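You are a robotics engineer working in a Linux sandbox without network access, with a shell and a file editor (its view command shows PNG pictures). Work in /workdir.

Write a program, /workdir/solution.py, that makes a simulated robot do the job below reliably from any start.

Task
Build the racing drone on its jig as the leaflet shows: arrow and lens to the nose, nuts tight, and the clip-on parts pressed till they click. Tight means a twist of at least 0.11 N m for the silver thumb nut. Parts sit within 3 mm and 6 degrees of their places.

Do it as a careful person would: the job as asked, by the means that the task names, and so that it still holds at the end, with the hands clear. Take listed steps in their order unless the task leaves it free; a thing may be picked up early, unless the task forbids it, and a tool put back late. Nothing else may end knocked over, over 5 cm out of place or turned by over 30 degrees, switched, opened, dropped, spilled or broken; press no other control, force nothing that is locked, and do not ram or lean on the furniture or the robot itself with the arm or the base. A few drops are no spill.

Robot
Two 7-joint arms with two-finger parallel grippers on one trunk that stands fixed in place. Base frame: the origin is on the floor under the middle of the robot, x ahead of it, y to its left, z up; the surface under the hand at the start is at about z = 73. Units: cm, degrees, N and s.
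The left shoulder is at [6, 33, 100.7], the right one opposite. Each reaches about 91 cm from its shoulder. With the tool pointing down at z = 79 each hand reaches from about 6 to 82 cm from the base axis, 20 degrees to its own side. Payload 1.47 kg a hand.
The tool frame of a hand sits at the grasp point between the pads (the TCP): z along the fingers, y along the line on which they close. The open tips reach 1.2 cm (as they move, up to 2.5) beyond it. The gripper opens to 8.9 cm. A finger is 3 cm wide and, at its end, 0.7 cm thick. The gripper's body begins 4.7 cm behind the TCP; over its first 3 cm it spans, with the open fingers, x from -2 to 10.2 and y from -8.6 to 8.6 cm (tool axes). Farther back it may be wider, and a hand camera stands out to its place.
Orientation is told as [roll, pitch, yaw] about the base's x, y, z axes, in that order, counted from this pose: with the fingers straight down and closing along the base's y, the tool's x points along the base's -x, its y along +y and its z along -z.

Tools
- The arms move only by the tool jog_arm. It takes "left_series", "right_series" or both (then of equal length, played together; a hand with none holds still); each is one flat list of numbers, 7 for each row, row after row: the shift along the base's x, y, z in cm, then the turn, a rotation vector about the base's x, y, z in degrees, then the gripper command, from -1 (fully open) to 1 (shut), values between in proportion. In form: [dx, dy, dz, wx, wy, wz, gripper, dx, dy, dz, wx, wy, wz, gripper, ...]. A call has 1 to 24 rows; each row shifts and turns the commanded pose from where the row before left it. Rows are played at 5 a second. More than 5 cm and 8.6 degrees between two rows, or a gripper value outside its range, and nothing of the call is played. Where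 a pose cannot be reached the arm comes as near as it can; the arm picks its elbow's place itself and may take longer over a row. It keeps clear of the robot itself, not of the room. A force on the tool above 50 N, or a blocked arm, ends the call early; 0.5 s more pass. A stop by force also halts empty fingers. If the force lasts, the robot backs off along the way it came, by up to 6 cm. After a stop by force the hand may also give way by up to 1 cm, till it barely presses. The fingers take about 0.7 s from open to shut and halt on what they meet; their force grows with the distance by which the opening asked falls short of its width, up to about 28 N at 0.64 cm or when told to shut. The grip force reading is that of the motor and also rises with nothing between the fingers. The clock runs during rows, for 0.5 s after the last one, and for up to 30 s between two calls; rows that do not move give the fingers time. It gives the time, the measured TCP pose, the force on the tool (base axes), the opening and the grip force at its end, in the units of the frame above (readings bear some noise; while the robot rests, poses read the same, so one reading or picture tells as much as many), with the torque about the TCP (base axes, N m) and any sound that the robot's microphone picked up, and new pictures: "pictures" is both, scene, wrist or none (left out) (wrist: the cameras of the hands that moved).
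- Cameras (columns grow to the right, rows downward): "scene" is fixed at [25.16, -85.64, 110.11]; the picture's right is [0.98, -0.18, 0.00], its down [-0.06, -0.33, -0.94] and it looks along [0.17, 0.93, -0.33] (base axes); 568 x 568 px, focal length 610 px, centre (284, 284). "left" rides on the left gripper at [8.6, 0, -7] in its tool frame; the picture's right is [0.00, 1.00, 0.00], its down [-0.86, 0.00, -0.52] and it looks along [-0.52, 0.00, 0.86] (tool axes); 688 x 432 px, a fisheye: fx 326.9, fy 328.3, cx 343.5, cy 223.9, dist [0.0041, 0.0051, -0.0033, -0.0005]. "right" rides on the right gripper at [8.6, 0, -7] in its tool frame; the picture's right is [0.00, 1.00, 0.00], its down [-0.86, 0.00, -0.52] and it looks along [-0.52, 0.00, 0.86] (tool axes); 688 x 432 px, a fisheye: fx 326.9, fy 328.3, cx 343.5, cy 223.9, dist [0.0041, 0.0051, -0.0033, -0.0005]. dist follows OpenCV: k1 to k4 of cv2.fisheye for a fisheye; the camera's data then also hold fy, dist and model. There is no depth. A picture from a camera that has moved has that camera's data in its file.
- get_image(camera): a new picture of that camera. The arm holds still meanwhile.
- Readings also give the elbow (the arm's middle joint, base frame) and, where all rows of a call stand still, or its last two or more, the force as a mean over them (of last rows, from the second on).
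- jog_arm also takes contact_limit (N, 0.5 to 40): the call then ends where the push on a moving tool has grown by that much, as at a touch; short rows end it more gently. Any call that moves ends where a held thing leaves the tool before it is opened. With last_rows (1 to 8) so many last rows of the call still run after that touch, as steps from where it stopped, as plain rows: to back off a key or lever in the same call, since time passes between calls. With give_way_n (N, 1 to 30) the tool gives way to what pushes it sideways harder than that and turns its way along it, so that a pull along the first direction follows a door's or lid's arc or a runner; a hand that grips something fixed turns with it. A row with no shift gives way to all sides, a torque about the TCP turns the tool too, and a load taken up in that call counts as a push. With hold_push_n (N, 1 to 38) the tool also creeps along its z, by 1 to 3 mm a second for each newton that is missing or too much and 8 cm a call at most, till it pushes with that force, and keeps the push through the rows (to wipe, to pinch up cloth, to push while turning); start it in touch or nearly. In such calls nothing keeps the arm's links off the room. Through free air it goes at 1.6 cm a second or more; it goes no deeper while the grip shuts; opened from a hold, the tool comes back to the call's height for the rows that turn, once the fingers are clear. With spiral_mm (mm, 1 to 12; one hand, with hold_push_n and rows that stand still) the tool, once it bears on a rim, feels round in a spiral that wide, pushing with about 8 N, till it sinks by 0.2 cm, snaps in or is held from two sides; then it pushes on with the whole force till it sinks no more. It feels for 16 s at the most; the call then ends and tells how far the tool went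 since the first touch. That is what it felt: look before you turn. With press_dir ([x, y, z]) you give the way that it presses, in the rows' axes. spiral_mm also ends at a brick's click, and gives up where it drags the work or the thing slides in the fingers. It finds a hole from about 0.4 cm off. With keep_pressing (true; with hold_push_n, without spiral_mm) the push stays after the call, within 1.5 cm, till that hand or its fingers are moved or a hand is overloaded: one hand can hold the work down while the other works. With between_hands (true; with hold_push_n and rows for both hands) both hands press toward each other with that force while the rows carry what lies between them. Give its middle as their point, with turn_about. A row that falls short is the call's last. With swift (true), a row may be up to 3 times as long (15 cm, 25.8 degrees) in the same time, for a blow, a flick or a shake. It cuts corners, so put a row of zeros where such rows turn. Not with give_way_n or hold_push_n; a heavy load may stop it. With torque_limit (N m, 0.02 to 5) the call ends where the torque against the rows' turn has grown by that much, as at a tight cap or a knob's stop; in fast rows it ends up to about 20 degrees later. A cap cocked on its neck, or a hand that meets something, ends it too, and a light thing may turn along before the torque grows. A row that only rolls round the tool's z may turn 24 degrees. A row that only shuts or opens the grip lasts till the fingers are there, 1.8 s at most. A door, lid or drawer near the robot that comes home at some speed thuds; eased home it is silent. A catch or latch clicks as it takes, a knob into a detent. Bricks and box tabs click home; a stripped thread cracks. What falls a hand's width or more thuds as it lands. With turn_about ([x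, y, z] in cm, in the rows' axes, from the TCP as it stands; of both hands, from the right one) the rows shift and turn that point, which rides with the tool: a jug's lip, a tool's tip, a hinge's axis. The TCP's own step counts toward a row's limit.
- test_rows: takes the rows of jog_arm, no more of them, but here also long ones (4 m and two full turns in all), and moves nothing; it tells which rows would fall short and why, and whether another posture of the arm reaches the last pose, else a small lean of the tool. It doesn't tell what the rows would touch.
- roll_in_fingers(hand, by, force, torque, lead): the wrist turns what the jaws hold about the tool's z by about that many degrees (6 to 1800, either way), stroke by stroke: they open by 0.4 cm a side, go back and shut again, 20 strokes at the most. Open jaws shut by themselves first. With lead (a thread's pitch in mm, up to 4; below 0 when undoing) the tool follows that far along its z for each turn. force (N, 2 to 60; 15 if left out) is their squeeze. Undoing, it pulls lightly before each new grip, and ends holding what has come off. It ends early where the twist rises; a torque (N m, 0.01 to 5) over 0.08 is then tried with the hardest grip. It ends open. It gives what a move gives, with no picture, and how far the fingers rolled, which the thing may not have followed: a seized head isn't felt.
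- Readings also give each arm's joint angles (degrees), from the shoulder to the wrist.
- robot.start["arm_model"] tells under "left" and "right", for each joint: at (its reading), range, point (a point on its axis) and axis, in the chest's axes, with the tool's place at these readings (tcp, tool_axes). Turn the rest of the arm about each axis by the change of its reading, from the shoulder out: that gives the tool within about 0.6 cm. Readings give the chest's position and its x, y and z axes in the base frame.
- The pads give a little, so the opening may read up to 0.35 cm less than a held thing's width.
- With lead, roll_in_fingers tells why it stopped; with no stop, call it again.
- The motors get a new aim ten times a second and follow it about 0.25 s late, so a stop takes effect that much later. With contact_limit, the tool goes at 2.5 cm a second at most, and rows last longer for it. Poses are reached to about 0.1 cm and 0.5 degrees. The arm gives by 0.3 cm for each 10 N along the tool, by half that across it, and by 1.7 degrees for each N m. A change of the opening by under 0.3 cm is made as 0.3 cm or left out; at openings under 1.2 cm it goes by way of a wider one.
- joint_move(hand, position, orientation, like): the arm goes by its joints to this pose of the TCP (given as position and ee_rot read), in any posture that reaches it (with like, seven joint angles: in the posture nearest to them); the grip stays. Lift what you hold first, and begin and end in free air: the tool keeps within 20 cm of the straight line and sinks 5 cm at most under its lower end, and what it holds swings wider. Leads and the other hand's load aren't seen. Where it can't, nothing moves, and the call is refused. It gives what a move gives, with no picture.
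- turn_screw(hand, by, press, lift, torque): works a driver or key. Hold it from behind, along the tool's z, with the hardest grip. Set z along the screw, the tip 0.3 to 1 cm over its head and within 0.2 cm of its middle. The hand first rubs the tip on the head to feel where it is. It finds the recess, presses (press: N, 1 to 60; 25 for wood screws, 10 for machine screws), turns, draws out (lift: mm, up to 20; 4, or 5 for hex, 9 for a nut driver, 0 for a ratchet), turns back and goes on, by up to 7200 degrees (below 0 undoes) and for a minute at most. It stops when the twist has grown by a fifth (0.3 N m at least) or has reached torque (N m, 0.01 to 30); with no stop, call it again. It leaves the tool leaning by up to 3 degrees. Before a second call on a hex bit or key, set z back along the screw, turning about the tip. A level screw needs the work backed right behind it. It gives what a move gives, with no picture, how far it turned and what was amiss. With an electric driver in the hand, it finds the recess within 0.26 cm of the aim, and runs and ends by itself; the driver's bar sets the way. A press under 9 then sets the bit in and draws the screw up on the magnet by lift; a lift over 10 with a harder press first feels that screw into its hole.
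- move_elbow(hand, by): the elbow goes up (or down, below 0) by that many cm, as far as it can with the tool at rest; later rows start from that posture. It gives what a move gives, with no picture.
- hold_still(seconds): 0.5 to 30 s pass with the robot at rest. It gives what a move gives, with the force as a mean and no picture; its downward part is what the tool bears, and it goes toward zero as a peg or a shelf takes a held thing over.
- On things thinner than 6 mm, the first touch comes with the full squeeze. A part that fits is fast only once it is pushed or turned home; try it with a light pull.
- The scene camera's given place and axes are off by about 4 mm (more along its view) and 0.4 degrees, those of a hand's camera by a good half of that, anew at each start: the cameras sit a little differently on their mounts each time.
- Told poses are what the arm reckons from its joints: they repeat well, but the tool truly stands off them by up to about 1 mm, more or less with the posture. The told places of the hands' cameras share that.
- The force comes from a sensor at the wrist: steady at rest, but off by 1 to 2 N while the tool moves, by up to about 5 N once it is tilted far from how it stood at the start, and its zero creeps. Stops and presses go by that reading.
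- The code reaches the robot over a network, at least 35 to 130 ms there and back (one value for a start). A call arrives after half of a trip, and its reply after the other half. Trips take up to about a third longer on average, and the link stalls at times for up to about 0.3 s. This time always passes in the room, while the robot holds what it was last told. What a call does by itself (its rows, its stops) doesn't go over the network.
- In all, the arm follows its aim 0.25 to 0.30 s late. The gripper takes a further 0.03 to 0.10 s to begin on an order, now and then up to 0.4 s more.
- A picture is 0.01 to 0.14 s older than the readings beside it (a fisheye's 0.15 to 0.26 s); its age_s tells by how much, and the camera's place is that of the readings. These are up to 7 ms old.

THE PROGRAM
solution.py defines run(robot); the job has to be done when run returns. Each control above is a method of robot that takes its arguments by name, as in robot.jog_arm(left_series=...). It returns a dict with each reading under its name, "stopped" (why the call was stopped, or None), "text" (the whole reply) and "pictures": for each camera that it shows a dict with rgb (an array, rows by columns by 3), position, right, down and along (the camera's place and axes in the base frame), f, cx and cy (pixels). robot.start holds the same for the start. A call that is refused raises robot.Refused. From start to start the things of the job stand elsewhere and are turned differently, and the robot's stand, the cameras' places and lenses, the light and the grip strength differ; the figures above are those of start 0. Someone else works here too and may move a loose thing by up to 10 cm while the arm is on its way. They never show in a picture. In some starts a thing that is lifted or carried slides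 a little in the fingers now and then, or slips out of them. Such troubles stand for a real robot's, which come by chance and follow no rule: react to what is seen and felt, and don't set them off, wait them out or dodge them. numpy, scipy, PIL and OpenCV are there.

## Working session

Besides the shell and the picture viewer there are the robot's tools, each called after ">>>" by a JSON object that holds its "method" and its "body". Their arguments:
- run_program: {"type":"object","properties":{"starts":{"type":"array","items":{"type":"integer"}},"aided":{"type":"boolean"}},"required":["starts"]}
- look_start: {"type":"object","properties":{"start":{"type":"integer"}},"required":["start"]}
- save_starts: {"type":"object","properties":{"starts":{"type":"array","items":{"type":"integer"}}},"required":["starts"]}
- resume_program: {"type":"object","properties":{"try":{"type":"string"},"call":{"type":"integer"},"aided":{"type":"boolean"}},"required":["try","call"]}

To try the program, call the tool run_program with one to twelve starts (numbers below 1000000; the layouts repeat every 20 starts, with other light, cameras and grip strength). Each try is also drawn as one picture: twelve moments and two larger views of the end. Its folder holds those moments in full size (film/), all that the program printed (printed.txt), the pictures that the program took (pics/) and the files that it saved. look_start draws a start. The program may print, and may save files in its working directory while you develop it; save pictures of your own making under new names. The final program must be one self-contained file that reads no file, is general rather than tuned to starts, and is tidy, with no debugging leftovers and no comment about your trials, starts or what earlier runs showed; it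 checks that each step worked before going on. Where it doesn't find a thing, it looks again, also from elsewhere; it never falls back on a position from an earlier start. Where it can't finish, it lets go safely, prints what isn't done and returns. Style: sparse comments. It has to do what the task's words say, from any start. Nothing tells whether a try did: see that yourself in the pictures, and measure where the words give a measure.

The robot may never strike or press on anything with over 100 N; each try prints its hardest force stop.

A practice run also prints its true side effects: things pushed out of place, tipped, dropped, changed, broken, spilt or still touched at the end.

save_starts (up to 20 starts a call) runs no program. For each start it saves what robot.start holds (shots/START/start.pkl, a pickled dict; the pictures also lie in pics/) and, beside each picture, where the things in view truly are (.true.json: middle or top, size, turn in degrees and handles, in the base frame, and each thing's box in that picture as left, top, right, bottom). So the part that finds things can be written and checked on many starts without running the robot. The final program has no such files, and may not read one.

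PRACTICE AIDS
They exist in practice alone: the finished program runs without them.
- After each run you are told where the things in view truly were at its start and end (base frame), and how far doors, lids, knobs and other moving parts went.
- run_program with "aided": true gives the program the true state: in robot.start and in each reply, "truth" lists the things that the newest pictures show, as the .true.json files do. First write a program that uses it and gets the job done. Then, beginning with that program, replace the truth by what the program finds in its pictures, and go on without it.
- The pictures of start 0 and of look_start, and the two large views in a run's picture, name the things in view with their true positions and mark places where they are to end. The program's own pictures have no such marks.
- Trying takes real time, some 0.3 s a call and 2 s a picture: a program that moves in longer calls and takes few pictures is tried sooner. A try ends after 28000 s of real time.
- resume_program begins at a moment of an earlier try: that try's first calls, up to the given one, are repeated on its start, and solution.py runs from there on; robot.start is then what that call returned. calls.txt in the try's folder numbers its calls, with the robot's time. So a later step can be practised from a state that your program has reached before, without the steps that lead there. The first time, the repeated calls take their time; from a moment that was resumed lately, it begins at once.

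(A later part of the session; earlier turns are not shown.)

```bash
cd /workdir; cat src/a_core.py src/b_parts.py
```

```text
"""Builds the racing drone on its jig. Units: cm, degrees, N."""

from collections import Counter
from functools import lru_cache
from itertools import product

import cv2
import numpy as np
from scipy import ndimage
from scipy.optimize import least_squares
from scipy.spatial import ConvexHull
from scipy.spatial.transform import Rotation

X, Y, Z = np.eye(3)
DOWN = np.diag([-1.0, 1.0, -1.0])
CAMERA = np.array([8.6, 0.0, -7.0])
SIGHT = np.array([-0.5173, 0.0, 0.8558])
WIDEST = 8.88


# ---------------------------------------------------------------- geometry

def rot(vector):
    return Rotation.from_rotvec(np.asarray(vector, float), degrees=True).as_matrix()


def rotvec(matrix):
    return Rotation.from_matrix(matrix).as_rotvec(degrees=True)


def pose(place=(0, 0, 0), turn=None):
    """A 4x4 pose; turn is a matrix, or an angle about z."""
    T = np.eye(4)
    T[:3, 3] = place
    if turn is not None:
        T[:3, :3] = rot(Z * turn) if np.isscalar(turn) else turn
    return T


def frame_of(place, axes):
    return pose(place, Rotation.from_matrix(np.array(axes, float).T).as_matrix())


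def inv(T):
    return pose(-T[:3, :3].T @ T[:3, 3], T[:3, :3].T)


def carry(T, points):
    return np.asarray(points, float) @ T[:3, :3].T + T[:3, 3]


def shifted(T, by):
    return pose(T[:3, 3] + by, T[:3, :3])


def nudged(T, d):
    return T @ pose(d[:3], rot(d[3:6]))


def offset(A, B):
    """The six numbers that nudge A into B."""
    D = inv(A) @ B
    return np.r_[D[:3, 3], rotvec(D[:3, :3])]


def yaw_of(T):
    return float(np.degrees(np.arctan2(T[1, 0] - T[0, 1], T[0, 0] + T[1, 1])))


def tilt_of(T):
    return float(np.degrees(np.arccos(np.clip(T[2, 2], -1, 1))))


def wrap(angle, period=360.0):
    return (angle + period / 2) % period - period / 2


def heading(angle):
    return np.array([np.cos(np.radians(angle)), np.sin(np.radians(angle)), 0.0])


def norm(v):
    return float(np.linalg.norm(v))


def unit(v):
    return v / (np.linalg.norm(v, axis=-1, keepdims=True) + 1e-12)


def tool(yaw, pitch=0.0):
    """Tool axes; at yaw 0 the camera is on the robot's side and looks ahead."""
    return rot(Z * yaw) @ rot(Y * pitch) @ DOWN


def tip_reach(gap):
    """How far the finger tips reach beyond the TCP at this opening."""
    return float(np.sqrt(5.5 ** 2 - (3.5465 - (WIDEST - gap) / 2) ** 2) - 3.02)


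def rectangle(x0, x1, y0, y1):
    return np.array([[x1, y0], [x1, y1], [x0, y1], [x0, y0]], float)


def circle(radius, x=0.0, y=0.0, sides=24):
    a = (np.arange(sides) + 0.5) * 2 * np.pi / sides
    return np.c_[x + radius * 1.004 * np.cos(a), y + radius * 1.004 * np.sin(a)]


def rounded(corners, radius):
    corners = np.asarray(corners, float)
    out = []
    for a, b, c in zip(np.roll(corners, 1, 0), corners, np.roll(corners, -1, 0)):
        u, v = unit(a - b), unit(c - b)
        half = np.arccos(np.clip(u @ v, -1, 1)) / 2
        cut = min(radius / np.tan(half), 0.49 * norm(a - b), 0.49 * norm(c - b))
        w = np.sin(half)
        for s in np.linspace(0, 1, 4):
            k = np.array([(1 - s) ** 2, 2 * s * (1 - s) * w, s * s])
            out.append(k @ [b + u * cut, b, b + v * cut] / k.sum())
    return np.array(out)


def mirrored(quarter):
    """A full outline from its first quadrant, listed anticlockwise."""
    q = np.asarray(quarter, float)
    return np.vstack([q, q[::-1] * [-1, 1], -q, q[::-1] * [1, -1]])


CORNERS = [(1, 1), (-1, 1), (-1, -1), (1, -1)]


class Shape:
    """Sampled edges of a rigid thing, and convex solids that hide what lies behind them."""

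    def __init__(self, spacing=0.12):
        self.spacing = spacing
        self.rows, self.solids = [], []
        self._edges = self._cloud = None

    def edge(self, a, b, face1, face2, tone, crease=False):
        n = max(1, int(round(norm(b - a) / self.spacing)))
        share = norm(b - a) / n / self.spacing
        for s in (np.arange(n) + 0.5) / n:
            self.rows.append(np.r_[a + s * (b - a), unit(b - a), face1, face2, TONES.index(tone), crease, share])

    def prism(self, outline, z0, z1, tone, edges='tbv', solid=True, frame=np.eye(4)):
        """edges: t, b, v are the top, bottom and upright ones where they bound the picture of the body;
        c adds the top's rim where a side shows below it."""
        outline = np.asarray(outline, float)
        low, high = (carry(frame, np.c_[outline, np.full(len(outline), z)]) for z in (z0, z1))
        up = frame[:3, 2]
        sides = unit(np.cross(np.roll(low, -1, 0) - low, up))
        for i in range(len(outline)):
            j = (i + 1) % len(outline)
            if 't' in edges:
                self.edge(high[i], high[j], up, sides[i], tone)
            if 'c' in edges:
                self.edge(high[i], high[j], up, sides[i], 'any', True)
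            if 'b' in edges:
                self.edge(low[i], low[j], -up, sides[i], tone)
            if 'v' in edges and np.cross(sides[i - 1], sides[i]) @ up > 0:
                self.edge(low[i], high[i], sides[i - 1], sides[i], tone)
        if solid:
            normals = np.vstack([sides, up, -up])
            corners = np.vstack([low, high])
            self.solids.append((normals, (corners @ normals.T).max(0), corners))
        return self

    def block(self, outline, z0, z1, frame=np.eye(4)):
        return self.prism(outline, z0, z1, None, '', True, frame)

    def mark(self, outline, z, tone, frame=np.eye(4)):
        """A flat patch, or the mouth of a hole, on a face that looks along z."""
        p = carry(frame, np.c_[outline, np.full(len(outline), z)])
        up = frame[:3, 2]
        for a, b in zip(p, np.roll(p, -1, 0)):
            self.edge(a, b, up, unit(np.cross(b - a, up)), tone, 2)
        return self

    def add(self, other, T=np.eye(4), edges=True):
        R = T[:3, :3]
        if edges and other.rows:
            e = other.edges.copy()
            e[:, :12] = (e[:, :12].reshape(-1, 4, 3) @ R.T).reshape(-1, 12)
            e[:, :3] += T[:3, 3]
            self.rows += list(e)
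        for normals, limits, corners in other.solids:
            self.solids.append((normals @ R.T, limits + normals @ R.T @ T[:3, 3], carry(T, corners)))
        return self

    @property
    def edges(self):
        if self._edges is None or len(self._edges) != len(self.rows):
            self._edges = np.array(self.rows)
        return self._edges

    @property
    def corners(self):
        return np.vstack([s[2] for s in self.solids])

    def hides(self, points, eye, grow=-0.02):
        """Which of the points are hidden from the eye."""
        hidden = np.zeros(len(points), bool)
        way = eye - points
        for normals, limits, _ in self.solids:
            room = limits + grow - points @ normals.T
            rate = way @ normals.T
            t = room / np.where(np.abs(rate) < 1e-9, 1e-9, rate)
            enter = np.where(rate < 0, t, 0).max(1)
            leave = np.where(rate >= 0, t, 1).min(1)
            hidden |= enter < leave
        return hidden

    @property
    def cloud(self):
        """Points along the solids' edges, about half a centimetre apart."""
        if self._cloud is None:
            points = []
            for _, _, corners in self.solids:
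                low, high = np.split(corners, 2)
                for a, b in zip(np.vstack([low, high, low]), np.vstack([np.roll(low, 1, 0), np.roll(high, 1, 0), high])):
                    points.append(np.linspace(a, b, int(min(norm(b - a) / 0.5, 12)) + 2))
            points = np.vstack(points)
            self._cloud = points[np.unique(np.rint(points / 0.15), axis=0, return_index=True)[1]]
        return self._cloud

    def settled(self, down):
        """The way down, and the origin's height, once the shape has come to rest after falling on this side."""
        middle = np.average([s[2].mean(0) for s in self.solids], 0, [ConvexHull(s[2]).volume for s in self.solids])
        planes = ConvexHull(self.corners).equations
        for _ in range(12):
            plane = planes[np.argmin(planes[:, :3] @ down / (planes @ np.r_[middle, 1]))]
            down = plane[:3]
        return down, -plane[3]

    def clearance(self, points):
        """About how far each point is from the solids; below 0 inside them."""
        out = np.full(len(points), 99.0)
        for normals, limits, _ in self.solids:
            out = np.minimum(out, (points @ normals.T - limits).max(1))
        return out


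# ---------------------------------------------------------------- pictures

# What sets a body off from its surroundings, as weights on log R, G, B.
CONTRASTS = {
    'dark': (-0.33, -0.34, -0.33), 'bright': (0.33, 0.34, 0.33), 'any': (0.33, 0.34, 0.33),
    'orange': (1.0, -0.3, -0.7), 'yellow': (0.5, 0.5, -1.0), 'green': (-0.5, 1.0, -0.5),
    'red': (1.0, -0.7, -0.3), 'blue': (-1.0, 0.0, 1.0), 'purple': (0.4, -1.0, 0.6), 'grey': (-3.0, 0.0, 3.0),
    'teal': (-1.0, 0.4, 0.2),
}
TONES = list(CONTRASTS)
WEIGHTS = np.array(list(CONTRASTS.values()), np.float32)


def sample(image, uv):
    flat = np.ascontiguousarray(uv, np.float32).reshape(-1, 2)
    count = len(flat)
    flat = np.pad(flat, ((0, -count % 512), (0, 0))).reshape(-1, 512, 2)
    out = cv2.remap(image, flat, None, cv2.INTER_LINEAR, borderMode=cv2.BORDER_REPLICATE)
    return out.reshape((-1,) + image.shape[2:])[:count].reshape(uv.shape[:-1] + image.shape[2:])


class View:
    """A hand camera's picture, with the tool's pose and the opening when it was taken."""

    def __init__(self, picture, hand):
        self.rgb = np.asarray(picture['rgb'], np.float32)
        self.focal = np.array([picture['f'], picture['fy']], float)
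        self.centre = np.array([picture['cx'], picture['cy']], float)
        self.bend = np.asarray(picture['dist'], float)
        self.hand, self.tcp, self.gap, self.maps = hand, hand.T, hand.gap, None
        self.logs = np.log(cv2.GaussianBlur(self.rgb, (0, 0), 0.6) + 14)

    @property
    def cam(self):
        return self.tcp @ self.hand.mount

    @property
    def eye(self):
        return self.cam[:3, 3]

    def pixels(self, points):
        p = (np.asarray(points, float) - self.eye) @ self.cam[:3, :3]
        r = np.hypot(p[..., 0], p[..., 1]) + 1e-12
        t = np.arctan2(r, p[..., 2])
        k, s = self.bend, np.minimum(t * t, 2.0)
        bent = t * (1 + s * (k[0] + s * (k[1] + s * (k[2] + s * k[3]))))
        return self.centre + self.focal * p[..., :2] * (bent / r)[..., None]

    def rays(self, uv):
        q = (np.asarray(uv, float) - self.centre) / self.focal
        bent = np.linalg.norm(q, axis=-1) + 1e-12
        k, t = self.bend, bent
        for _ in range(4):
            s = t * t
            t = bent / (1 + s * (k[0] + s * (k[1] + s * (k[2] + s * k[3]))))
        return np.concatenate([q * (np.sin(t) / bent)[..., None], np.cos(t)[..., None]], -1) @ self.cam[:3, :3].T

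    def shows(self, uv, border=4):
        h, w = self.rgb.shape[:2]
        return ((uv > border) & (uv < [w - 1 - border, h - 1 - border])).all(-1) & (
            np.linalg.norm(uv - self.centre, axis=-1) < 325)

    def colours(self, points):
        return sample(self.rgb, self.pixels(points))


class Outline:
    """The edges of a shape that one view can show, and how they move in it with the shape's pose."""

    def __init__(self, view, shape, T, screens=(), most=700):
        self.view, self.T = view, T
        e = shape.edges
        eye = carry(inv(T), view.eye)
        sight = unit(eye - e[:, :3])
        f1, f2 = (sight * e[:, 6:9]).sum(1), (sight * e[:, 9:12]).sum(1)
        e = e[np.choose(e[:, 13].astype(int), [f1 * f2 < 0, (f1 > 0.15) & (f2 > 0.25), f1 > 0.2])]
        e = e[view.shows(view.pixels(carry(T, e[:, :3])))]
        e = e[~shape.hides(e[:, :3], eye)]
        for screen, where, grow in screens:
            local = inv(where)
            e = e[~screen.hides(carry(local @ T, e[:, :3]), carry(local, view.eye), grow)]
        if len(e) > most:
            e = e[np.linspace(0, len(e) - 1, most).astype(int)]
        self.points, self.tone, self.share = e[:, :3], e[:, 12].astype(int), e[:, 14]
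        self.tangent = e[:, 3:6]
        self.outward = np.where(e[:, 13:14] == 2, e[:, 9:12], e[:, 6:9] + e[:, 9:12])
        self.place(T)

    def place(self, T):
        self.T = T
        self.uv = self.view.pixels(carry(T, self.points))
        step = np.stack([self.view.pixels(carry(T, self.points + 0.01 * a)) - self.uv for a in (X, Y, Z)], -1) / 0.01
        along = unit(np.einsum('nij,nj->ni', step, self.tangent))
        self.normal = np.c_[along[:, 1], -along[:, 0]]
        self.normal *= np.sign(np.einsum('ni,nij,nj->n', self.normal, step, self.outward) + 1e-9)[:, None]
        self.motion = np.concatenate([step, np.radians(np.cross(self.points[:, None], step))], -1)
        self.slope = np.einsum('ni,nij->nj', self.normal, self.motion)

    def contrast(self, uv, width):
        step = self.normal * width
        d = ((sample(self.view.logs, uv - step) - sample(self.view.logs, uv + step)) * WEIGHTS[self.tone]).sum(-1)
        return np.where(self.tone == TONES.index('any'), np.abs(d), d)

    def scores(self, nudges, width):
        """How well the edges match the picture after each of these small changes of pose."""
        pick = np.einsum('nij,kj->kni', self.motion, nudges) + self.uv
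        return (np.tanh(np.maximum(self.contrast(pick, width), -0.1) / 0.45) * self.share).sum(1)

    def measure(self, reach):
        """How far outside each model edge the picture's edge lies (pixels), and how much that counts."""
        steps = np.arange(-reach, reach + 0.01, 0.5)
        c = self.contrast(self.uv + steps[:, None, None] * self.normal, 1.0)
        peak = np.zeros_like(c, bool)
        peak[1:-1] = (c[1:-1] >= c[:-2]) & (c[1:-1] > c[2:])
        worth = np.where(peak, c, 0) * np.exp(-0.5 * (steps[:, None] / (0.7 * reach)) ** 2)
        best = worth.argmax(0)
        every = np.arange(len(best))
        strength = np.where(worth[best, every] > 0, c[best, every], 0)
        near = np.arange(-2, 2.01, 0.5)
        rgb = sample(self.view.rgb, self.uv + (steps[best] + near[:, None])[..., None] * self.normal)
        change = rgb[-2:].mean(0) - rgb[:2].mean(0)
        rise = np.maximum((np.diff(rgb, axis=0) * change).sum(-1), 0) ** 2
        fine = (rise * (near[1:, None] - 0.25)).sum(0) / (rise.sum(0) + 1e-9)
        return steps[best] + fine, np.clip((strength - 0.05) / 0.25, 0, 1) * self.share


def search(outlines, spans, width):
    """The best change of pose on a grid; spans holds (reach, step) for each of its six numbers."""
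    axes = [np.arange(-round(r / s), round(r / s) + 1) * s if r else [0.0] for r, s in spans]
    grid = np.stack(np.meshgrid(*axes, indexing='ij'), -1).reshape(-1, 6)
    total = np.concatenate([sum(o.scores(part, width) for o in outlines)
                            for part in np.array_split(grid, len(grid) // 1500 + 1)])
    reach = np.array([r or 1.0 for r, _ in spans])
    return grid[(total * (1 - 0.03 * ((grid / reach) ** 2).sum(1))).argmax()]
< truncated lines 378-401 >
...           A = np.vstack([np.c_[o.slope, o.tone != TONES.index('any')] for o in self.outlines])
            prior = np.r_[offset(T, guess), 0]
            d = np.r_[np.zeros(6), swell]
            for _ in range(5):
                w = worth / (1 + ((gaps - A @ d) / (0.3 * reach)) ** 2) ** 2 * 0.6
                H = A.T @ (A * w[:, None]) + np.diag(weight)
                d = np.linalg.solve(H, A.T @ (w * gaps) + weight * prior)
            T, swell = nudged(T, d), d[6]
        share = np.hstack([o.share for o in self.outlines])
        self.T, self.count = T, float(share.sum())
        met = np.minimum(2 * worth, share) * (np.abs(gaps - A @ d) < 1.0)
        self.support = float(met.sum() / self.count)
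        tone = np.hstack([o.tone for o in self.outlines])
        sizes = np.sqrt(np.bincount(tone, share)) + 1e-9
        self.likeness = float((np.bincount(tone, met) / sizes).sum() / sizes.sum())
        self.cov = np.linalg.inv(H)[:6, :6]


# ---------------------------------------------------------------- the kit
# Each part's origin is at its underside, with x towards the nose.

POST, PIN, MOTOR = 2.7, 1.525, 7.46
PLATE_TOP, POST_TIP, PIN_TIP, SHAFT_TIP = 1.667, 6.8, 4.55, 3.1
NOSE_SOCKET, TAIL_SOCKET, SOCKET_DEPTH = 5.8, -5.82, 0.52


def square(half):
    return rectangle(-half, half, -half, half)


def corner_patch(a, b, inner, outer):
    return rectangle(*sorted((a * inner, a * outer)), *sorted((b * inner, b * outer)))


def walls(shape, x, a, b, thick, z0, z1):
    for r in (rectangle(x - a - thick, x - a, -b, b), rectangle(x + a, x + a + thick, -b, b),
              rectangle(x - a - thick, x + a + thick, b, b + thick),
              rectangle(x - a - thick, x + a + thick, -b - thick, -b)):
        shape.block(r, z0, z1)


def jig_shape():
    s = Shape(0.2).prism(rounded(square(9.92), 0.9), 0, 0.38, 'grey', 'tb')
    for a, b in CORNERS:
        s.prism(circle(1.07, a * 7.99, b * 7.99), 0.38, PLATE_TOP, 'dark')
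        s.mark(circle(0.11, a * 2.5, b * 9.0, 8), 0.585, 'dark')
        s.block(circle(0.3, a * POST, b * POST, 6), PLATE_TOP, POST_TIP)
        s.block(circle(0.2, a * PIN, b * PIN, 6), PLATE_TOP, PIN_TIP)
        s.block(rectangle(*sorted((a * 4.6, a * 6.9)), *sorted((b * 2.0, b * 2.6))), 0.3, PLATE_TOP + 0.3)
    for a in (1, -1):
        s.block(rectangle(*sorted((a * 7.4, a * 8.1)), -1.55, 1.55), 0.3, PLATE_TOP + 0.3)
    plate = rounded(mirrored([[7.525, 2.02], [4.12, 2.02], [3.45, 3.49]]), 0.5)
    s.prism(plate, PLATE_TOP - 0.25, PLATE_TOP, 'dark', 't', False)
    s.block(square(3.33), PLATE_TOP - 0.25, PLATE_TOP).block(rectangle(-7.2, 7.2, -3.1, 3.1), 0.3, PLATE_TOP - 0.25)
    rim = PLATE_TOP + SOCKET_DEPTH
    for tone, x, a, b in (('orange', NOSE_SOCKET, 1.11, 1.4), ('green', TAIL_SOCKET, 1.0, 1.0)):
        s.prism(rectangle(x - a - 0.19, x + a + 0.19, -b - 0.19, b + 0.19), PLATE_TOP, rim, tone, 'tbv', False)
        s.prism(rectangle(x - a, x + a, -b, b)[::-1], PLATE_TOP, rim, tone, 'tb', False)
        walls(s, x, a, b, 0.19, PLATE_TOP, rim)
    return s


def arm_shape(colour):
    """The origin is the post hole, and x points to the motor."""
    outline = np.array([[-2.43, -0.65], [1.4, -0.74], [6.0, -0.6], [6.0, 0.6], [1.4, 0.74], [-2.43, 0.65]])
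    ends = rounded(outline, 0.35)
    s = Shape().prism(np.vstack([ends[:4], outline[1:5], ends[-4:]]), 0, 0.5, 'dark')
    s.rows = [row for row in s.rows if row[0] < 5.7]
    s.prism(circle(1.45, MOTOR), 0, 0.5, 'dark', 'b').block(circle(1.3, MOTOR, 0, 8), 0.5, 0.85)
    s.prism(circle(1.335, MOTOR), 0.85, 2.08, colour).block(circle(0.3, MOTOR, 0, 6), 2.08, SHAFT_TIP)
    s.prism(rectangle(3.15, 4.26, -0.45, 0.45), 0.5, 0.72, colour, 'tb')
    return s.mark(circle(0.28, 0, 0, 16), 0.5, 'any').mark(circle(0.2, -1.662, 0, 12), 0.5, 'any')


def clamp_shape():
    ear = np.array([[2.387, 1.2], [3.376, 2.02], [3.376, 3.2]])
    s = Shape().prism(rounded(mirrored(np.vstack([ear, ear[::-1, ::-1]])), 0.65), 0, 0.3, 'yellow', 'tbv', False)
    s.block(square(2.35), 0, 0.3)
    for a, b in CORNERS:
        s.block(corner_patch(a, b, 2.1, 3.25), 0, 0.3)
        s.mark(circle(0.28, a * POST, b * POST, 16), 0.3, 'any').mark(circle(0.2, a * PIN, b * PIN, 12), 0.3, 'any')
    return s


def board_shape(colour):
    s = Shape().prism(rounded(square(2.045), 0.3), 0.34, 0.5, 'purple' if colour == 'purple' else 'teal')
    for a, b in CORNERS:
        s.prism(circle(0.425, a * PIN, b * PIN, 16), 0.5, 0.8, 'any' if colour == 'purple' else 'orange')
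        s.mark(circle(0.195, a * PIN, b * PIN, 12), 0.8, 'dark').block(circle(0.425, a * PIN, b * PIN, 8), 0, 0.34)
        s.mark(circle(0.195, a * PIN, b * PIN, 12), 0, 'dark', pose(turn=DOWN))
    s.mark(rectangle(-1.5, 1.5, -0.95, 0.95), -0.2, 'dark', pose(turn=DOWN))
    if colour == 'purple':
        half = [[0.79, 0.83], [0.79, 0.32], [0.0, 0.32]]
        return s.mark([[1.82, 0]] + half + [[x, -y] for x, y in half[::-1]], 0.5, 'bright')
    return s.prism(rectangle(-1.6, 1.6, -1.0, 1.0), 0.5, 0.8, 'bright', 'tb')


def pod_shape():
    s = Shape().prism(rounded(rectangle(-0.985, 0.985, -1.28, 1.28), 0.25), 0, 2.63, 'orange', 'tbvc')
    return s.prism(circle(0.655), 0.5, 1.88, 'dark', frame=pose((0, 0, 1.4), rot(Y * 75)))


def antenna_shape():
    s = Shape().prism(rounded(square(0.89), 0.25), 0, 1.9, 'green')
    return s.prism(circle(0.245, sides=12), 1.9, 4.23, 'dark', 'v').prism(circle(0.697), 4.23, 5.95, 'green')


def deck_shape():
    outline = rounded(mirrored([[4.185, 1.7], [3.39, 2.25], [3.39, 3.39], [2.07, 3.39], [1.16, 2.39]]), 0.3)
    s = Shape().prism(outline, 2.8, 3.07, 'dark', 'tbv', False)
    s.block(rectangle(-3.38, 3.38, -2.38, 2.38), 2.8, 3.07).block(rectangle(-4.15, 4.15, -1.7, 1.7), 2.8, 3.07)
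    for a, b in CORNERS:
        s.block(corner_patch(a, b, 1.9, 3.35), 2.8, 3.07)
        s.prism(circle(0.455, a * POST, b * POST, 16), 0, 2.8, 'purple', 'bv')
        s.mark(circle(0.285, a * POST, b * POST, 16), 3.07, 'dark')
    walls(s, 0, 3.76, 1.51, 0.25, 3.07, 3.35)
    return s.mark(rectangle(-3.755, 3.755, -1.505, 1.505), 3.35, 'any')


def nut_shape():
    s = Shape(0.08).prism(circle(0.87), 0.35, 1.3, 'any', 'tbvc').prism(circle(0.55), 0, 0.35, 'any', 'v')
    return s.mark(circle(0.252, sides=16), 1.3, 'dark').mark(circle(0.252, sides=16), 0, 'dark', pose(turn=DOWN))


def battery_shape():
    outline = rounded(rectangle(-3.665, 3.665, -1.415, 1.415), 0.22)
    s = Shape(0.16).prism(outline, 0.02, 3.0, 'yellow', 'tc', False).prism(outline, 0.02, 3.0, 'any', 'b', False)
    s.prism(rounded(rectangle(-3.7, 3.7, -1.45, 1.45), 0.24), 0.2, 2.8, 'yellow', 'v')
    return s.block(rectangle(-3.55, 3.55, -1.3, 1.3), 0, 3.0)


def propeller_shape(colour):
    s = Shape().prism(circle(0.69), 0, 1.1, colour, 'bv').prism(circle(0.665), 1.1, 1.38, 'any', 'tv')
    s.mark(circle(0.455), 1.6, 'any').block(circle(0.5, sides=8), 1.38, 1.6)
    s.mark(circle(0.25, sides=16), 0, 'dark', pose(turn=DOWN))
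    span = [1.0, 2.0, 3.2, 4.5, 5.5, 6.28]
    low = np.c_[span, [0.25, 0.36, 0.52, 0.66, 0.84, 0.67], [0.33, 0.24, 0.21, 0.25, 0.3, 0.48]]
    high = np.c_[span, [-0.29, -0.52, -0.78, -0.89, -0.77, -0.31], [0.64, 0.72, 0.73, 0.69, 0.66, 0.61]]
    edge = np.vstack([high, low[::-1]])
    edge = edge if colour == 'red' else edge[::-1] * [1, -1, 1]
    for angle in (0.0, 120.0, 240.0):
        blade = pose(turn=angle)
        rim = carry(blade, edge)
        for (a, b), face in product(zip(rim, rim[1:]), (Z, -Z)):
            s.edge(a, b, face, unit(np.cross(b - a, Z)), colour, 2)
        s.block([[0.7, -0.25], [3.6, -0.75], [6.25, -0.65], [6.25, 0.65], [3.6, 0.75], [0.7, 0.25]], 0.4, 0.6, blade)
    return s


def ring(radius, z, count=8, x=0.0):
    return np.c_[circle(radius, x, 0, count), np.full(count, z)]


def dots(xs, ys, z):
    return np.array([(x, y, z) for x in xs for y in ys], float)


def spun(points, times):
    return np.vstack([carry(pose(turn=360.0 * k / times), points) for k in range(times)])


class Kind:
    """A sort of part, as it lies. spots lists the colours it shows from above; a colour with - is one it doesn't
    show there. A part that has fallen over has a better way to lie, into which one turn of the hand brings it."""

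    def __init__(self, name, shape, period, spots, lies=np.eye(4), better=None):
        self.name, self.shape, self.period, self.spots, self.lies = name, shape, period, spots, lies
        self.better = better
        self.lying_shape = Shape().add(shape, lies)
        self.radius = float(np.linalg.norm(self.lying_shape.corners[:, :2], axis=1).max())


def fallen_kind(better, side, centre, colour):
    """The part fallen on this side; its centre is over the origin, and x points to what should be its top."""
    down, height = better.shape.settled(unit(side))
    across = unit(np.cross(better.lies[2, :3], down))
    lies = pose((0, 0, height), np.array([np.cross(down, across), across, -down]))
    lies = shifted(lies, -carry(lies, centre) * [1, 1, 0])
    kind = Kind(better.name, better.shape, 1 if better.name == 'nut' and down[2] > 0.99 else 360, [], lies, better)
    inside = np.vstack([0.6 * s[2] + 0.4 * s[2].mean(0) for s in kind.lying_shape.solids])
    inside = np.unique(np.c_[np.rint(inside[:, :2] / 0.3) * 0.3, np.rint(inside[:, 2] * 2) / 2], axis=0)
    around = dots(np.arange(-14, 14.0), np.arange(-14, 14.0), 0)
    gaps = np.linalg.norm(around[:, None, :2] - kind.lying_shape.cloud[:, :2], axis=-1).min(1)
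    kind.spots = [('odd', inside[::len(inside) // 40 + 1]), ('-odd', around[(gaps > 0.9) & (gaps < 1.7)]),
                  (colour, ring(0.3, round(2 * carry(lies, centre)[2]) / 2))]
    return kind


def upturned_kind(better, period, spots):
    top = better.shape.corners[:, 2].max()
    return Kind(better.name, better.shape, period, spots, pose((0, 0, top), rot(X * 180)), better)


def rolled_kind(better, centre):
    """A part with a square section that has rolled on its side, where it has the same outline as upright."""
    lies, turn = fallen_kind(better, Y, centre, 'odd').lies, pose(turn=90.0)
    spots = [(colour, carry(turn, points)) for colour, points in better.spots]
    return Kind(better.name, Shape().add(better.shape, inv(lies) @ turn), 360, spots, lies, better)


def arm_kind(colour):
    return Kind(colour + ' arm', arm_shape(colour), 360, [
        (colour, np.vstack([ring(1.05, 2, 8, MOTOR), dots([3.7], [0], 0.5)])),
        ('dark', dots([-2, -1, 0.7, 1.5, 2.3, 5], [-0.3, 0.3], 0.5)),
        ('-dark', np.vstack([dots([-1.5, 0.5, 2.5, 4], [-1.4, 1.4], 0.5), dots([-3.2], [-0.3, 0, 0.3], 0.5)]))])


def clamp_kind(height):
    z = height + 0.3
    return Kind('clamp plate', clamp_shape(), 90, [
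        ('yellow', spun(dots([1, 2], [0, 2], z), 4)), ('yellow', spun([[3.1, 2.4, z], [2.4, 3.1, z]], 4)),
        ('-yellow', spun([[3, 0.6, z], [3, -0.6, z], [3.9, 2.7, z], [3.9, -2.7, z]], 4))], pose((0, 0, height)))


def propeller_kind(colour):
    blade = dots([1.8, 2.6, 3.4, 4.2, 5.0, 5.7], [-0.2, 0.1], 0.5)
    return Kind(colour + ' propeller', propeller_shape(colour), 120, [
        (colour, carry(pose(turn=angle), blade)) for angle in (0.0, 120.0, 240.0)] + [
        ('-' + colour, spun(np.vstack([dots([-2, -4], [0], 0.5), dots([4], [-1.6, 1.6], 0.5)]), 3))])


JIG = Kind('jig', jig_shape(), 360, [
    ('orange', np.vstack([dots([4.6, 7.0], [-1, 0, 1], 2), dots([5.3, 6.3], [-1.5, 1.5], 2)])),
    ('green', np.vstack([dots([-4.75, -6.9], [-0.6, 0.6], 2), dots([-5.3, -6.3], [-1.1, 1.1], 2)])),
    ('dark', dots([-3.5, -0.5, 0.5, 3.5], [-0.7, 0.7], 1.5)),
    ('pale', np.vstack([dots([-9, -5, 0, 5, 9], [-5.5, 5.5], 0.5), dots([-5, 0, 5], [-9, 9], 0.5)]))])
ARMS = {colour: arm_kind(colour) for colour in ('red', 'blue')}
PROPELLERS = {colour: propeller_kind(colour) for colour in ('red', 'blue')}
CLAMP, CLAMP_ON_BLOCK = clamp_kind(0.0), clamp_kind(1.2)
BLOCK = Kind('block', Shape().block(square(1.5), 0, 1.2), 90, [])
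SPEED = Kind('speed board', board_shape('green'), 180, [
    ('green', dots([-0.7, 0, 0.7], [-1.25, 1.25], 0.5)), ('-plain', spun(dots([1.75], [-1.5, 0, 1.5], 0.5), 4)),
    ('-green', dots([-1.2, 0, 1.2], [-0.5, 0.5], 1)), ('golden', dots([-PIN, PIN], [-PIN, PIN], 1)),
    ('plain', spun(dots([2.7], [-1.3, 1.3], 0.5), 4))])
FLIGHT = Kind('flight board', board_shape('purple'), 360, [
    ('purple', np.vstack([dots([-0.7, 0, 0.7], [-1.2, 1.2], 0.5), dots([1.7], [-0.75, 0.75], 0.5)])),
    ('-purple', dots([0.3, 0.7, 1.1], [0], 0.5)), ('-light', dots([-0.5, -0.8], [0], 0.5)),
    ('light', dots([0.4, 0.7, 1.0], [0], 0.5)), ('plain', spun(dots([2.7], [-1.3, 1.3], 0.5), 4))])
POD = Kind('camera pod', pod_shape(), 360, [
    ('orange', dots([-0.6, 0, 0.6], [-0.9, 0, 0.9], 2.5)), ('dark', dots([1.35, 1.6], [-0.25, 0.25], 2)),
    ('-orange', np.vstack([dots([-0.5, 0.5], [-2, 2], 1.5), dots([-1.8, 1.8], [-0.8, 0.8], 1.5)])),
    ('plain', ring(3.2, 0))])
ANTENNA = Kind('antenna', antenna_shape(), 360, [
    ('green', dots([-2.7, -2.1, -1.4], [-0.65, 0, 0.65], 1.5)), ('green', dots([1.6, 2.1, 2.6], [-0.35, 0.35], 1)),
    ('dark', dots([-0.5, 0, 0.5], [0], 1)),
    ('-green', np.vstack([dots([0], [-0.8, 0.8], 1), dots([1.7, 2.5], [-1, 1], 1), dots([-3.6, 3.6], [0], 1)])),
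    ('plain', dots([-2, 0, 2], [-2.2, 2.2], 0))], pose((-3, 0, 0.89), rot(Y * 90)))
DECK = Kind('deck', deck_shape(), 180, [
    ('dark', dots([-3.7, -2, 0, 2, 3.7], [-1.2, 1.2], 3)), ('dark', dots([-2.7, 2.7], [-2.2, 2.2, -3.1, 3.1], 3)),
    ('-dark', np.vstack([dots([-0.6, 0.6], [-3.2, 3.2], 3), dots([-2.7, 2.7], [-4.2, 4.2], 3)])),
    ('-dark', dots([-5, 5], [-2.5, 0, 2.5], 3))])
NUT = Kind('nut', nut_shape(), 1, [
    ('pit', dots([0], [0], 1.25)), ('pale', ring(0.6, 1.25)), ('plain', ring(1.9, 0)), ('-pale', ring(1.4, 1.25))])
BATTERY = Kind('battery', battery_shape(), 180, [
    ('yellow', dots([-3.2, -1.6, 0, 1.6, 3.2], [-1, 1], 3)), ('yellow', dots([-3.2, 0, 3.2], [-1, 1], 0)),
    ('-yellow', np.vstack([dots([-2.5, 0, 2.5], [-2.1, 2.1], z) for z in (0, 3)] + [dots([-4.4, 4.4], [0], 3)]))])


@lru_cache(maxsize=None)
def finger_shape(gap):
    """Both fingers with their links, in the tool's frame."""
    s = Shape()
    for side in (1, -1):
        finger = pose((0, side * gap / 2, tip_reach(gap) + 0.05), np.array([side * X, -Z, side * Y]).T)
        s.prism(rounded(rectangle(-1.52, 1.52, 0.16, 3.8), 0.3), 0, 0.21, 'dark', frame=finger)
        s.prism(rounded(rectangle(-1.57, 1.57, 0, 4.0), 0.45), 0.21, 0.68, 'dark', solid=False, frame=finger)
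        s.block(rectangle(-1.55, 1.55, 0, 4.0), 0.21, 0.68, finger)
        s.block(rectangle(-1.15, 1.15, 1.3, 4.5), 0.6, 1.25, finger)
        s.block(rectangle(-1.9, 1.9, 3.6, 8), 0.1, 3.5, finger)
    return s


def fingers(gap):
    return finger_shape(round(float(gap), 2))


BODY = Shape().block(rectangle(-3.8, 3.8, -6.5, 6.5), -18, -4.7).block(rectangle(-7, 0, -3.5, 3.5), -16, -8)
BODY.block(rectangle(0, 10.6, -1.8, 1.8), -15, -5.2).block(circle(6, sides=8), -34, -15)
```

```bash
cd /workdir; cat src/c_sight.py src/d_motion.py
```

```text
# ---------------------------------------------------------------- finding things

CHROMA = np.array([[2, -1, -1], [0, 3 ** 0.5, -3 ** 0.5]], np.float32).T / 6 ** 0.5
TABLE_TINT = np.array([0.094, 0.092], np.float32)
HUES = {'red': (5, 15), 'orange': (35, 8), 'yellow': (53, 7), 'golden': (48, 18), 'green': (125, 40),
        'blue': (-138, 26), 'purple': (-80, 22)}


def ramp(x, low, high):
    return np.clip((x - low) / (high - low), 0, 1)


def blurred(image, sigma):
    return cv2.GaussianBlur(image, (0, 0), sigma)


def unhidden(view):
    """The pixels that show neither the hand nor the lens's rim."""
    mask = np.zeros(view.rgb.shape[:2], np.uint8)
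    cv2.circle(mask, tuple(int(c) for c in view.centre), 315, 1, -1)
    mask[395:] = 0
    for _, _, corners in fingers(view.gap).solids:
        hull = cv2.convexHull(np.int32(view.pixels(carry(view.tcp, corners))))
        cv2.fillConvexPoly(mask, hull, 0)
    return cv2.erode(mask, np.ones((15, 15), np.uint8)).astype(np.float32)


def colour_maps(view, level):
    """For each named colour, how much each pixel looks like it, judged against the table around it."""
    seen = unhidden(view)
    image = np.dstack([view.logs.mean(-1), view.logs @ CHROMA])
    small = cv2.resize(image, None, fx=0.25, fy=0.25, interpolation=cv2.INTER_AREA)
    uv = np.dstack(np.meshgrid(np.arange(small.shape[1]), np.arange(small.shape[0]))) * 4 + 1.5
    rays = view.rays(uv)
    ground = view.eye + rays * ((level - view.eye[2]) / np.minimum(rays[..., 2:], -0.01))
    usable = (sample(seen, uv) > 0.9) & (np.abs(ground[..., :2] - [55, 5]) < [35, 62]).all(-1)
    usable = usable if usable.sum() > 300 else sample(seen, uv) > 0.9
    values = small[usable]
    values = values[values[:, 0] > np.percentile(values[:, 0], 85) - 0.5]
    votes = values[::len(values) // 300 + 1]
    alike = (np.abs(votes[:, None, 1:] - votes[:, 1:]).max(-1) < 0.025).sum(1)
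    common = votes[alike > 0.2 * alike.max()]
    warmth = common[:, 1:] @ TABLE_TINT
    table = np.median(common[warmth > np.percentile(warmth, 85) - 0.002], 0)
    local = np.broadcast_to(table, small.shape)
    for tolerance in ([0.45, 0.028, 0.028], [0.15, 0.025, 0.025]):
        weight = (usable & (np.abs(small - local) < tolerance).all(-1)).astype(np.float32)
        local = (blurred(small * weight[..., None], 12) + 0.01 * table) / (blurred(weight, 12) + 0.01)[..., None]
    image = image - cv2.resize(local, image.shape[1::-1])
    light, tint = image[..., 0], image[..., 1:] + TABLE_TINT
    strength, hue = np.linalg.norm(tint, axis=-1), np.degrees(np.arctan2(tint[..., 1], tint[..., 0]))
    maps = {name: ramp(strength, 0.17, 0.3) * ramp(np.abs(wrap(hue - mid)), width + 10, width)
            for name, (mid, width) in HUES.items()}
    smooth = blurred(image[..., 1:], 1.0)
    plain = ramp(np.linalg.norm(smooth, axis=-1), 0.11, 0.06)
    maps.update(dark=ramp(light, -0.5, -0.85) * ramp(strength, 0.45, 0.25), light=ramp(light, -0.5, -0.1),
                plain=plain * ramp(light, -0.9, -0.6), bare=plain * ramp(np.abs(light), 0.3, 0.18),
                pale=ramp(smooth @ TABLE_TINT / (TABLE_TINT @ TABLE_TINT), -0.15, -0.55) * ramp(light, -0.8, -0.5)
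                * ramp(strength, 0.3, 0.2), level=light, seen=seen)
    return {name: np.float16(m * seen) for name, m in maps.items()}


class Plan:
    """The colours of one or more views, laid out on the table's plane or on planes above it."""

    def __init__(self, views, level, middle, reach, cell):
        for view in views:
            view.maps = view.maps or colour_maps(view, level)
        self.views, self.level, self.cell = views, level, cell
        steps = np.arange(-int(reach / cell), int(reach / cell) + 1) * cell
        self.xy = np.stack(np.meshgrid(steps, steps, indexing='ij'), -1) + middle[:2]
        self.sources, self.layers = {}, {}

    def source(self, z):
        if z not in self.sources:
            points = np.dstack([self.xy, np.full(self.xy.shape[:2], self.level + z)])
            uvs = [view.pixels(points).astype(np.float32) for view in self.views]
            weights = np.ones((1, 1, 1), np.float32)
            if len(uvs) > 1:
                weights = np.float32([sample(np.float32(view.maps['seen']), uv)
                                      * unit(view.eye - points)[..., 2] ** 12 for view, uv in zip(self.views, uvs)])
                weights /= weights.sum(0) + 1e-4
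            self.sources[z] = list(zip(self.views, uvs, weights))
        return self.sources[z]

    def layer(self, colour, z=0.0):
        if (colour, z) not in self.layers:
            if colour[0] == '-':
                out = self.layer('seen', z) - self.layer(colour[1:], z)
            elif colour == 'odd':
                out = np.maximum(self.layer('-plain', z), self.layer('pale', z))
            elif colour in ('pit', 'crease'):
                width, low, high = (0.9, 0.1, 0.45) if colour == 'pit' else (3.0, 0.05, 0.3)
                light = self.layer('level', z)
                depth = ndimage.grey_closing(light, int(width / self.cell) | 1) - light
                out = ramp(ndimage.maximum_filter(depth, int(0.2 / self.cell) | 1), low, high)
            else:
                out = sum(w * cv2.remap(np.float32(view.maps[colour]), uv, None, cv2.INTER_LINEAR)
                          for view, uv, w in self.source(z))
            self.layers[colour, z] = out
        return self.layers[colour, z]

    def match(self, spots, yaws, least):
        """The (score, pose) of each place where these spots show their colours."""
        pad = int(max(np.linalg.norm(points[:, :2], axis=1).max() for _, points in spots) / self.cell) + 2
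        n = len(self.xy) - 2 * pad
        best, angles = np.zeros((2, n, n), np.float32)
        for yaw in yaws:
            score = np.ones((n, n), np.float32)
            for colour, points in spots:
                total = np.zeros((n, n), np.float32)
                cells = np.rint(carry(pose(turn=yaw), points)[:, :2] / self.cell).astype(int) + pad
                for (i, j), z in zip(cells, points[:, 2]):
                    total += self.layer(colour, z)[i:i + n, j:j + n]
                score *= total / len(points)
            angles[score > best] = yaw
            best = np.maximum(best, score)
        xy, found = self.xy[pad:-pad, pad:-pad], []
        best += 0.02 * blurred(best, 1.5)
        while best.max() > least and len(found) < 15:
            cell = np.unravel_index(best.argmax(), best.shape)
            found.append((float(best[cell]), pose([*xy[cell], self.level], float(angles[cell]))))
            best[np.linalg.norm(xy - xy[cell], axis=-1) < 1.6] = 0
        return found

    def find(self, kind, least=0.2, yaws=None):
        return [Thing(kind, T @ kind.lies, score)
                for score, T in self.match(kind.spots, yaws or np.arange(0.0, kind.period, 7.5), least)]


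class Thing:
    def __init__(self, kind, T, score=1.0):
        self.kind, self.T, self.score = kind, T, score
        self.view = self.home = None

    @property
    def cloud(self):
        return carry(self.T, self.kind.shape.cloud)

    @property
    def lying(self):
        return self.T @ inv(self.kind.lies)

    @property
    def middle(self):
        return self.cloud.mean(0)

    @property
    def place(self):
        return self.lying[:3, 3]


def lettering(view, T):
    """1 if the top of a battery at this pose shows its lettering, -1 if it is blank, 0 if the view can't tell."""
    if unit(view.eye - carry(T, 3 * Z)) @ T[:3, 2] < 0.35:
        return 0
    points = dots(np.arange(-3, 3, 0.1), [-0.4, -0.25, 0.25, 0.4, -0.95, -0.8, 0.8, 0.95], 3)
    light = sample(view.logs, view.pixels(carry(T, points))).mean(-1).reshape(-1, 2, 4)
    lines, margins = np.abs(light[3:] - light[:-3]).mean((0, 2))
    return np.sign(lines - margins - 0.02)


def sightings(views, level, kinds):
    """Each thing that the views suggest, the likeliest first."""
    found = []
    for view in views:
        height = view.eye[2] - level
        plan = Plan([view], level, view.eye, height, 0.2)
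        for thing in (thing for kind in kinds for thing in plan.find(kind)):
            thing.score *= 1 - 0.25 * norm(thing.place[:2] - view.eye[:2]) / height
            thing.view = view
            found.append(thing)
    return sorted(found, key=lambda thing: -thing.score)


class Table:
    """Where the table is bare, and where the leaflet stands, from views of all of it."""

    def __init__(self, views, level, jig):
        self.level = level
        self.update(views)
        labels, _ = ndimage.label(ndimage.binary_opening(self.bare, iterations=3))
        top = labels == 1 + np.argmax(np.bincount(labels.ravel(), minlength=2)[1:])
        self.rim = cv2.convexHull(np.float32(self.xy[top]))[:, 0]
        self.leaflet = self.find_leaflet(Plan(views, level, carry(jig, [-22, 0, 0]), 45, 0.25), jig)

    def update(self, views):
        plan = Plan(views, self.level, np.array([58.0, 4.0]), 76, 0.4)
        self.xy, self.cell, self.bare = plan.xy, plan.cell, plan.layer('plain') > 0.5

    def vacate(self, thing):
        self.bare |= ndimage.binary_dilation(self.footprint([thing]), iterations=4)

    def space(self, things):
        """How far each cell is from the table's rim and from all that lies on it."""
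        free = self.bare & self.within(self.xy, 1.0) & ~self.footprint(things)
        return ndimage.distance_transform_edt(free) * self.cell

    def find_leaflet(self, plan, jig):
        """Finds the shadow along the leaflet's foot, and takes the leaflet as a wedge that leans back from it."""
        along = np.arange(-20.5, 21, 1.0)
        spots = [('crease', dots([0], along, 0)), ('plain', dots([1.5, 2.5], along[::2], 0)),
                 ('-crease', dots([0], [-23.5, -22.5, 22.5, 23.5], 0)), ('-bare', dots([-3, -5, -7], along[::2], 0))]
        found = [T for _, T in plan.match(spots, yaw_of(jig) + np.arange(-30, 30.1, 1.0), 0.05)
                 if carry(inv(jig), T[:3, 3])[0] < -13]
        foot, half = (found[0], 22.5) if found else (jig @ pose((-19, 0, 0)), 35)
        return Shape().block([[0.3, -1], [0.3, 0], [-13.5, 29], [-45, 29], [-45, -1]], -half, half,
                             foot @ pose(turn=rot(X * 90)))

    def within(self, xy, margin):
        sides = unit(np.roll(self.rim, -1, 0) - self.rim)
        inward = np.c_[-sides[:, 1], sides[:, 0]]
        return (xy @ inward.T - (self.rim * inward).sum(1) > margin).all(-1)

    def cells(self, points):
        return np.clip(np.rint((points[..., :2] - self.xy[0, 0]) / self.cell), 0, len(self.xy) - 1).astype(np.int32)

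    def footprint(self, things):
        mask = np.zeros(self.bare.shape, np.uint8)
        for thing in things:
            for _, _, corners in thing.kind.shape.solids:
                cv2.fillConvexPoly(mask, cv2.convexHull(self.cells(carry(thing.T, corners))[:, ::-1].copy()), 1)
        return mask > 0

    def sort_out(self, found, wanted, taken):
        """Picks the wanted number of each kind, none of them on top of another."""
        things, mask = [], self.footprint(taken)
        for thing in found:
            if sum(t.kind.name == thing.kind.name for t in things) >= wanted[thing.kind.name]:
                continue
            core = carry(thing.lying, thing.kind.spots[0][1])
            if (self.within(thing.place[:2], 0.5) and self.leaflet.clearance(thing.place[None])[0] > 0.5
                    and mask[tuple(self.cells(core).T)].mean() < 0.2):
                things.append(thing)
                mask |= ndimage.binary_dilation(self.footprint([thing]), iterations=2)
        return things


# ---------------------------------------------------------------- the robot

class Trouble(Exception):
    """A step didn't go as planned; the caller looks again and tries anew."""


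def split_turn(T):
    """The tool's yaw, and the rotation vector by which it leans."""
    axis = np.cross(-Z, T[:3, 2])
    lean = unit(axis) * np.degrees(np.arctan2(norm(axis), -T[2, 2]))
    return yaw_of(rot(-lean) @ T[:3, :3] @ DOWN), lean


class Arm:
    """An arm's kinematics."""

    def __init__(self, start, side):
        model = start['arm_model'][side]
        chest = frame_of(start['chest position'], start['chest axes'])
        self.at, self.limits = np.array(model['at'], float), np.array(model['range'], float)
        self.points, self.axes = carry(chest, model['point']), unit(np.array(model['axis']) @ chest[:3, :3].T)
        self.tcp = chest @ frame_of(model['tcp'], model['tool_axes'])
        self.shoulder = self.points[0]
        self.bases = np.array([carry(chest, start['arm_model'][s]['point'][0])[:2] for s in ('left', 'right')])

    def forward(self, joints):
        R, t = np.eye(3), np.zeros(3)
        points, axes = np.zeros((2, 7, 3))
        for i, turn in enumerate(rot(self.axes * (joints - self.at)[:, None])):
            points[i], axes[i] = R @ self.points[i] + t, R @ self.axes[i]
            R, t = R @ turn, t + R @ (self.points[i] - turn @ self.points[i])
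        return pose(t, R) @ self.tcp, points, axes

    def bearing(self, T):
        return float(np.degrees(np.arctan2(*(T[:3, 3] - self.shoulder)[1::-1])))

    def distance(self, T):
        return norm((T[:3, 3] - self.shoulder)[:2])

    def twist(self, T):
        """How far the camera's side of the hand is turned away from straight outward."""
        return wrap(split_turn(T)[0] - 180 - self.bearing(T))

    def posture(self, T):
        """The joint angles, with the elbow straight above, that reach the pose; None if there are none."""
        joints = np.array([self.bearing(T) * np.sign(self.axes[0, 2]), 20, 0, 100, 0, 60,
                           -self.twist(T) * np.sign(self.axes[6] @ self.tcp[:3, 2])])
        free = [0, 1, 3, 4, 5, 6]
        for _ in range(30):
            now, points, axes = self.forward(joints)
            miss = np.r_[T[:3, 3] - now[:3, 3], 20 * np.radians(rotvec(T[:3, :3] @ now[:3, :3].T))]
            if np.abs(miss).max() < 0.03:
                inside = (joints > self.limits[:, 0] + 6) & (joints < self.limits[:, 1] - 6)
                return joints if inside.all() else None
            J = np.vstack([np.cross(axes, now[:3, 3] - points).T, 20 * axes.T])[:, free]
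            step = np.degrees(J.T @ np.linalg.solve(J @ J.T + 0.5 * np.eye(6), miss))
            joints[free] += step * min(1, 25 / np.abs(step).max())
        return None

    def reaches(self, T):
        wrist = carry(T, [[0, 0, 0], [0, 0, -27]])[:, None, :2]
        return (np.linalg.norm(wrist - self.bases, axis=-1).min() > 16 and abs(self.twist(T)) < 163
                and self.distance(T) < 88 and self.posture(shifted(T, heading(self.bearing(T)) * 1.5)) is not None)

    def path(self, start, goal):
        """Poses from start to goal, one for each row; the wrist turns the way that its range allows."""
        (yaw, lean), (end_yaw, end_lean) = split_turn(start), split_turn(goal)
        turn = wrap(end_yaw - yaw)
        if abs(turn) > 20:
            turn = self.twist(goal) - self.twist(start) + wrap(self.bearing(goal) - self.bearing(start))
        shift = goal[:3, 3] - start[:3, 3]
        count = int(max(norm(shift) / 3.5, (abs(turn) + norm(end_lean - lean)) / 7.5)) + 1
        nearest = min(25, self.distance(start), self.distance(goal))
        poses = []
        for s in np.arange(1, count + 1) / count:
            T = pose(start[:3, 3] + s * shift, rot(lean + s * (end_lean - lean)) @ tool(yaw + s * turn))
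            poses.append(shifted(T, heading(self.bearing(T)) * max(nearest - self.distance(T), 0)))
        return poses


class Hand(Arm):
    """An arm with its gripper and camera. aim is the commanded pose; load is the held part, in the tool's frame."""

    def __init__(self, robot, readings, side):
        super().__init__(robot.start, side)
        self.robot, self.readings, self.side = robot, readings, side
        self.aim, self.order = self.T, self.gap
        self.load, self.width, self.clicks = None, 0.0, 0
        picture = robot.start['pictures'][side]
        self.mount = inv(self.T) @ frame_of(picture['position'], [picture[k] for k in ('right', 'down', 'along')])

    def read(self, name):
        return np.array(self.readings[f'{self.side}_{name}'], float)

    @property
    def T(self):
        turn = Rotation.from_euler('xyz', self.read('ee_rot'), degrees=True).as_matrix()
        return pose(self.read('position'), turn @ DOWN)

    @property
    def gap(self):
        return float(self.read('finger_gap'))

    def bulk(self, gap=None):
        """Points that bound the hand and its load, in the tool's frame."""
        parts = [fingers(self.gap if gap is None else gap).corners, BODY.cloud]
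        return np.vstack(parts + ([carry(self.load.T, self.load.kind.shape.corners)] if self.load else []))

    def call(self, name, **arguments):
        try:
            reply = getattr(self.robot, name)(**arguments)
        except self.robot.Refused as refusal:
            raise Trouble(f'{name} was refused: {refusal}') from refusal
        self.readings.update(reply)
        self.clicks += any(sound in str(reply.get('heard')) for sound in ('snap', 'click'))
        return reply

    def series(self, poses):
        way = [self.aim] + poses
        grip = np.clip(1 - 2 * self.order / WIDEST, -1, 1)
        rows = [np.r_[b[:3, 3] - a[:3, 3], rotvec(b[:3, :3] @ a[:3, :3].T), grip] for a, b in zip(way, way[1:])]
        return {self.side + '_series': np.ravel(rows).tolist()}

    def can_follow(self, poses):
        try:
            return 'fall short' not in self.robot.test_rows(**self.series(poses[::-1][::len(poses) // 24 + 1][::-1]))['text']
        except self.robot.Refused:
            return True

    def play(self, poses, **options):
        """Plays one row for each pose; tells whether they ran to their end."""
        rows = []
        for a, b in zip([self.aim] + poses, poses):
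            step = offset(a, b)
            count = int(max(norm(step[:3]) / 4.8, norm(step[3:]) / 8.4)) + 1
            rows += [nudged(a, step * k / count) for k in range(1, count)] + [b]
        for first in range(0, len(rows), 24):
            part = rows[first:first + 24]
            stopped = self.call('jog_arm', **self.series(part), **options)['stopped']
            self.aim = part[-1]
            if stopped or 'hold_push_n' in options:
                self.aim = shifted(self.aim, Z * (self.T[2, 3] - self.aim[2, 3]))
            miss = offset(self.aim, self.T)
            short = norm(miss[:3]) > 0.5 or norm(miss[3:]) > 3
            if short:
                self.aim = self.T
            if self.load and (self.gap < 0.7 * self.width or 'left the tool' in (stopped or '')):
                name, self.load = self.load.kind.name, None
                raise Trouble(f'the {name} slipped out of the fingers')
            if stopped or short:
                return False
        return True

    def follow(self, poses, rest=1, **options):
        return self.play(poses + poses[-1:] * rest, **options)

    def go(self, goal, **options):
        return self.follow(self.path(self.aim, goal), **options)

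    def settle(self, goal, point=np.zeros(3), within=0.07):
        """Goes to the goal, and corrects by halves until this point of the tool's frame is close."""
        for _ in range(4):
            if not self.go(goal, rest=2, contact_limit=8):
                return False
            miss = carry(goal, point) - carry(self.T, point)
            if norm(miss * [1, 1, 0.4]) < within and norm(offset(self.T, goal)[3:]) < 0.7:
                return True
            self.aim = nudged(self.aim, offset(self.aim, self.T) * (0.8 if norm(miss) > 0.2 else 0.5))
        return self.go(goal)

    def lower(self, depth, marks, limit):
        """Goes straight down until it touches, slowly near the marked depths; tells whether it touched."""
        poses, done = [], 0.0
        while done < depth:
            done = min(done + (0.13 if any(-0.6 < done - mark < 0.3 for mark in marks) else 0.45), depth)
            poses.append(shifted(self.aim, -Z * done))
        return not self.play(poses, contact_limit=limit)

    def press(self, force):
        """Presses down; aiming a little inward offsets the way the arm gives, so that the push is straight."""
        way = unit(-Z - 0.25 * heading(self.bearing(self.aim)))
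        self.play([self.aim] * 12, hold_push_n=force, press_dir=way.tolist())

    def feel_in(self):
        self.play([self.aim] * 12, hold_push_n=10, press_dir=[0, 0, -1], spiral_mm=3)
        self.aim = self.T

    def jump(self, goal):
        """Goes by the joints, which also brings the elbow back to its best place."""
        joints = self.posture(goal)
        angles = Rotation.from_matrix(goal[:3, :3] @ DOWN).as_euler('xyz', degrees=True)
        try:
            reply = self.call('joint_move', hand=self.side, position=goal[:3, 3].tolist(), orientation=angles.tolist(),
                              **({} if joints is None else {'like': joints.tolist()}))
        except Trouble:
            return False
        self.aim = self.T if reply['stopped'] else goal
        return not reply['stopped']

    def open(self, gap):
        self.order, self.load = min(gap, WIDEST), None
        self.play([self.aim] * 2)

    def shut(self):
        self.order = 0.0
        self.play([self.aim] * 2)

    def look(self):
        picture = self.robot.get_image(camera=self.side)['pictures'][self.side]
        return View(picture, self)
```

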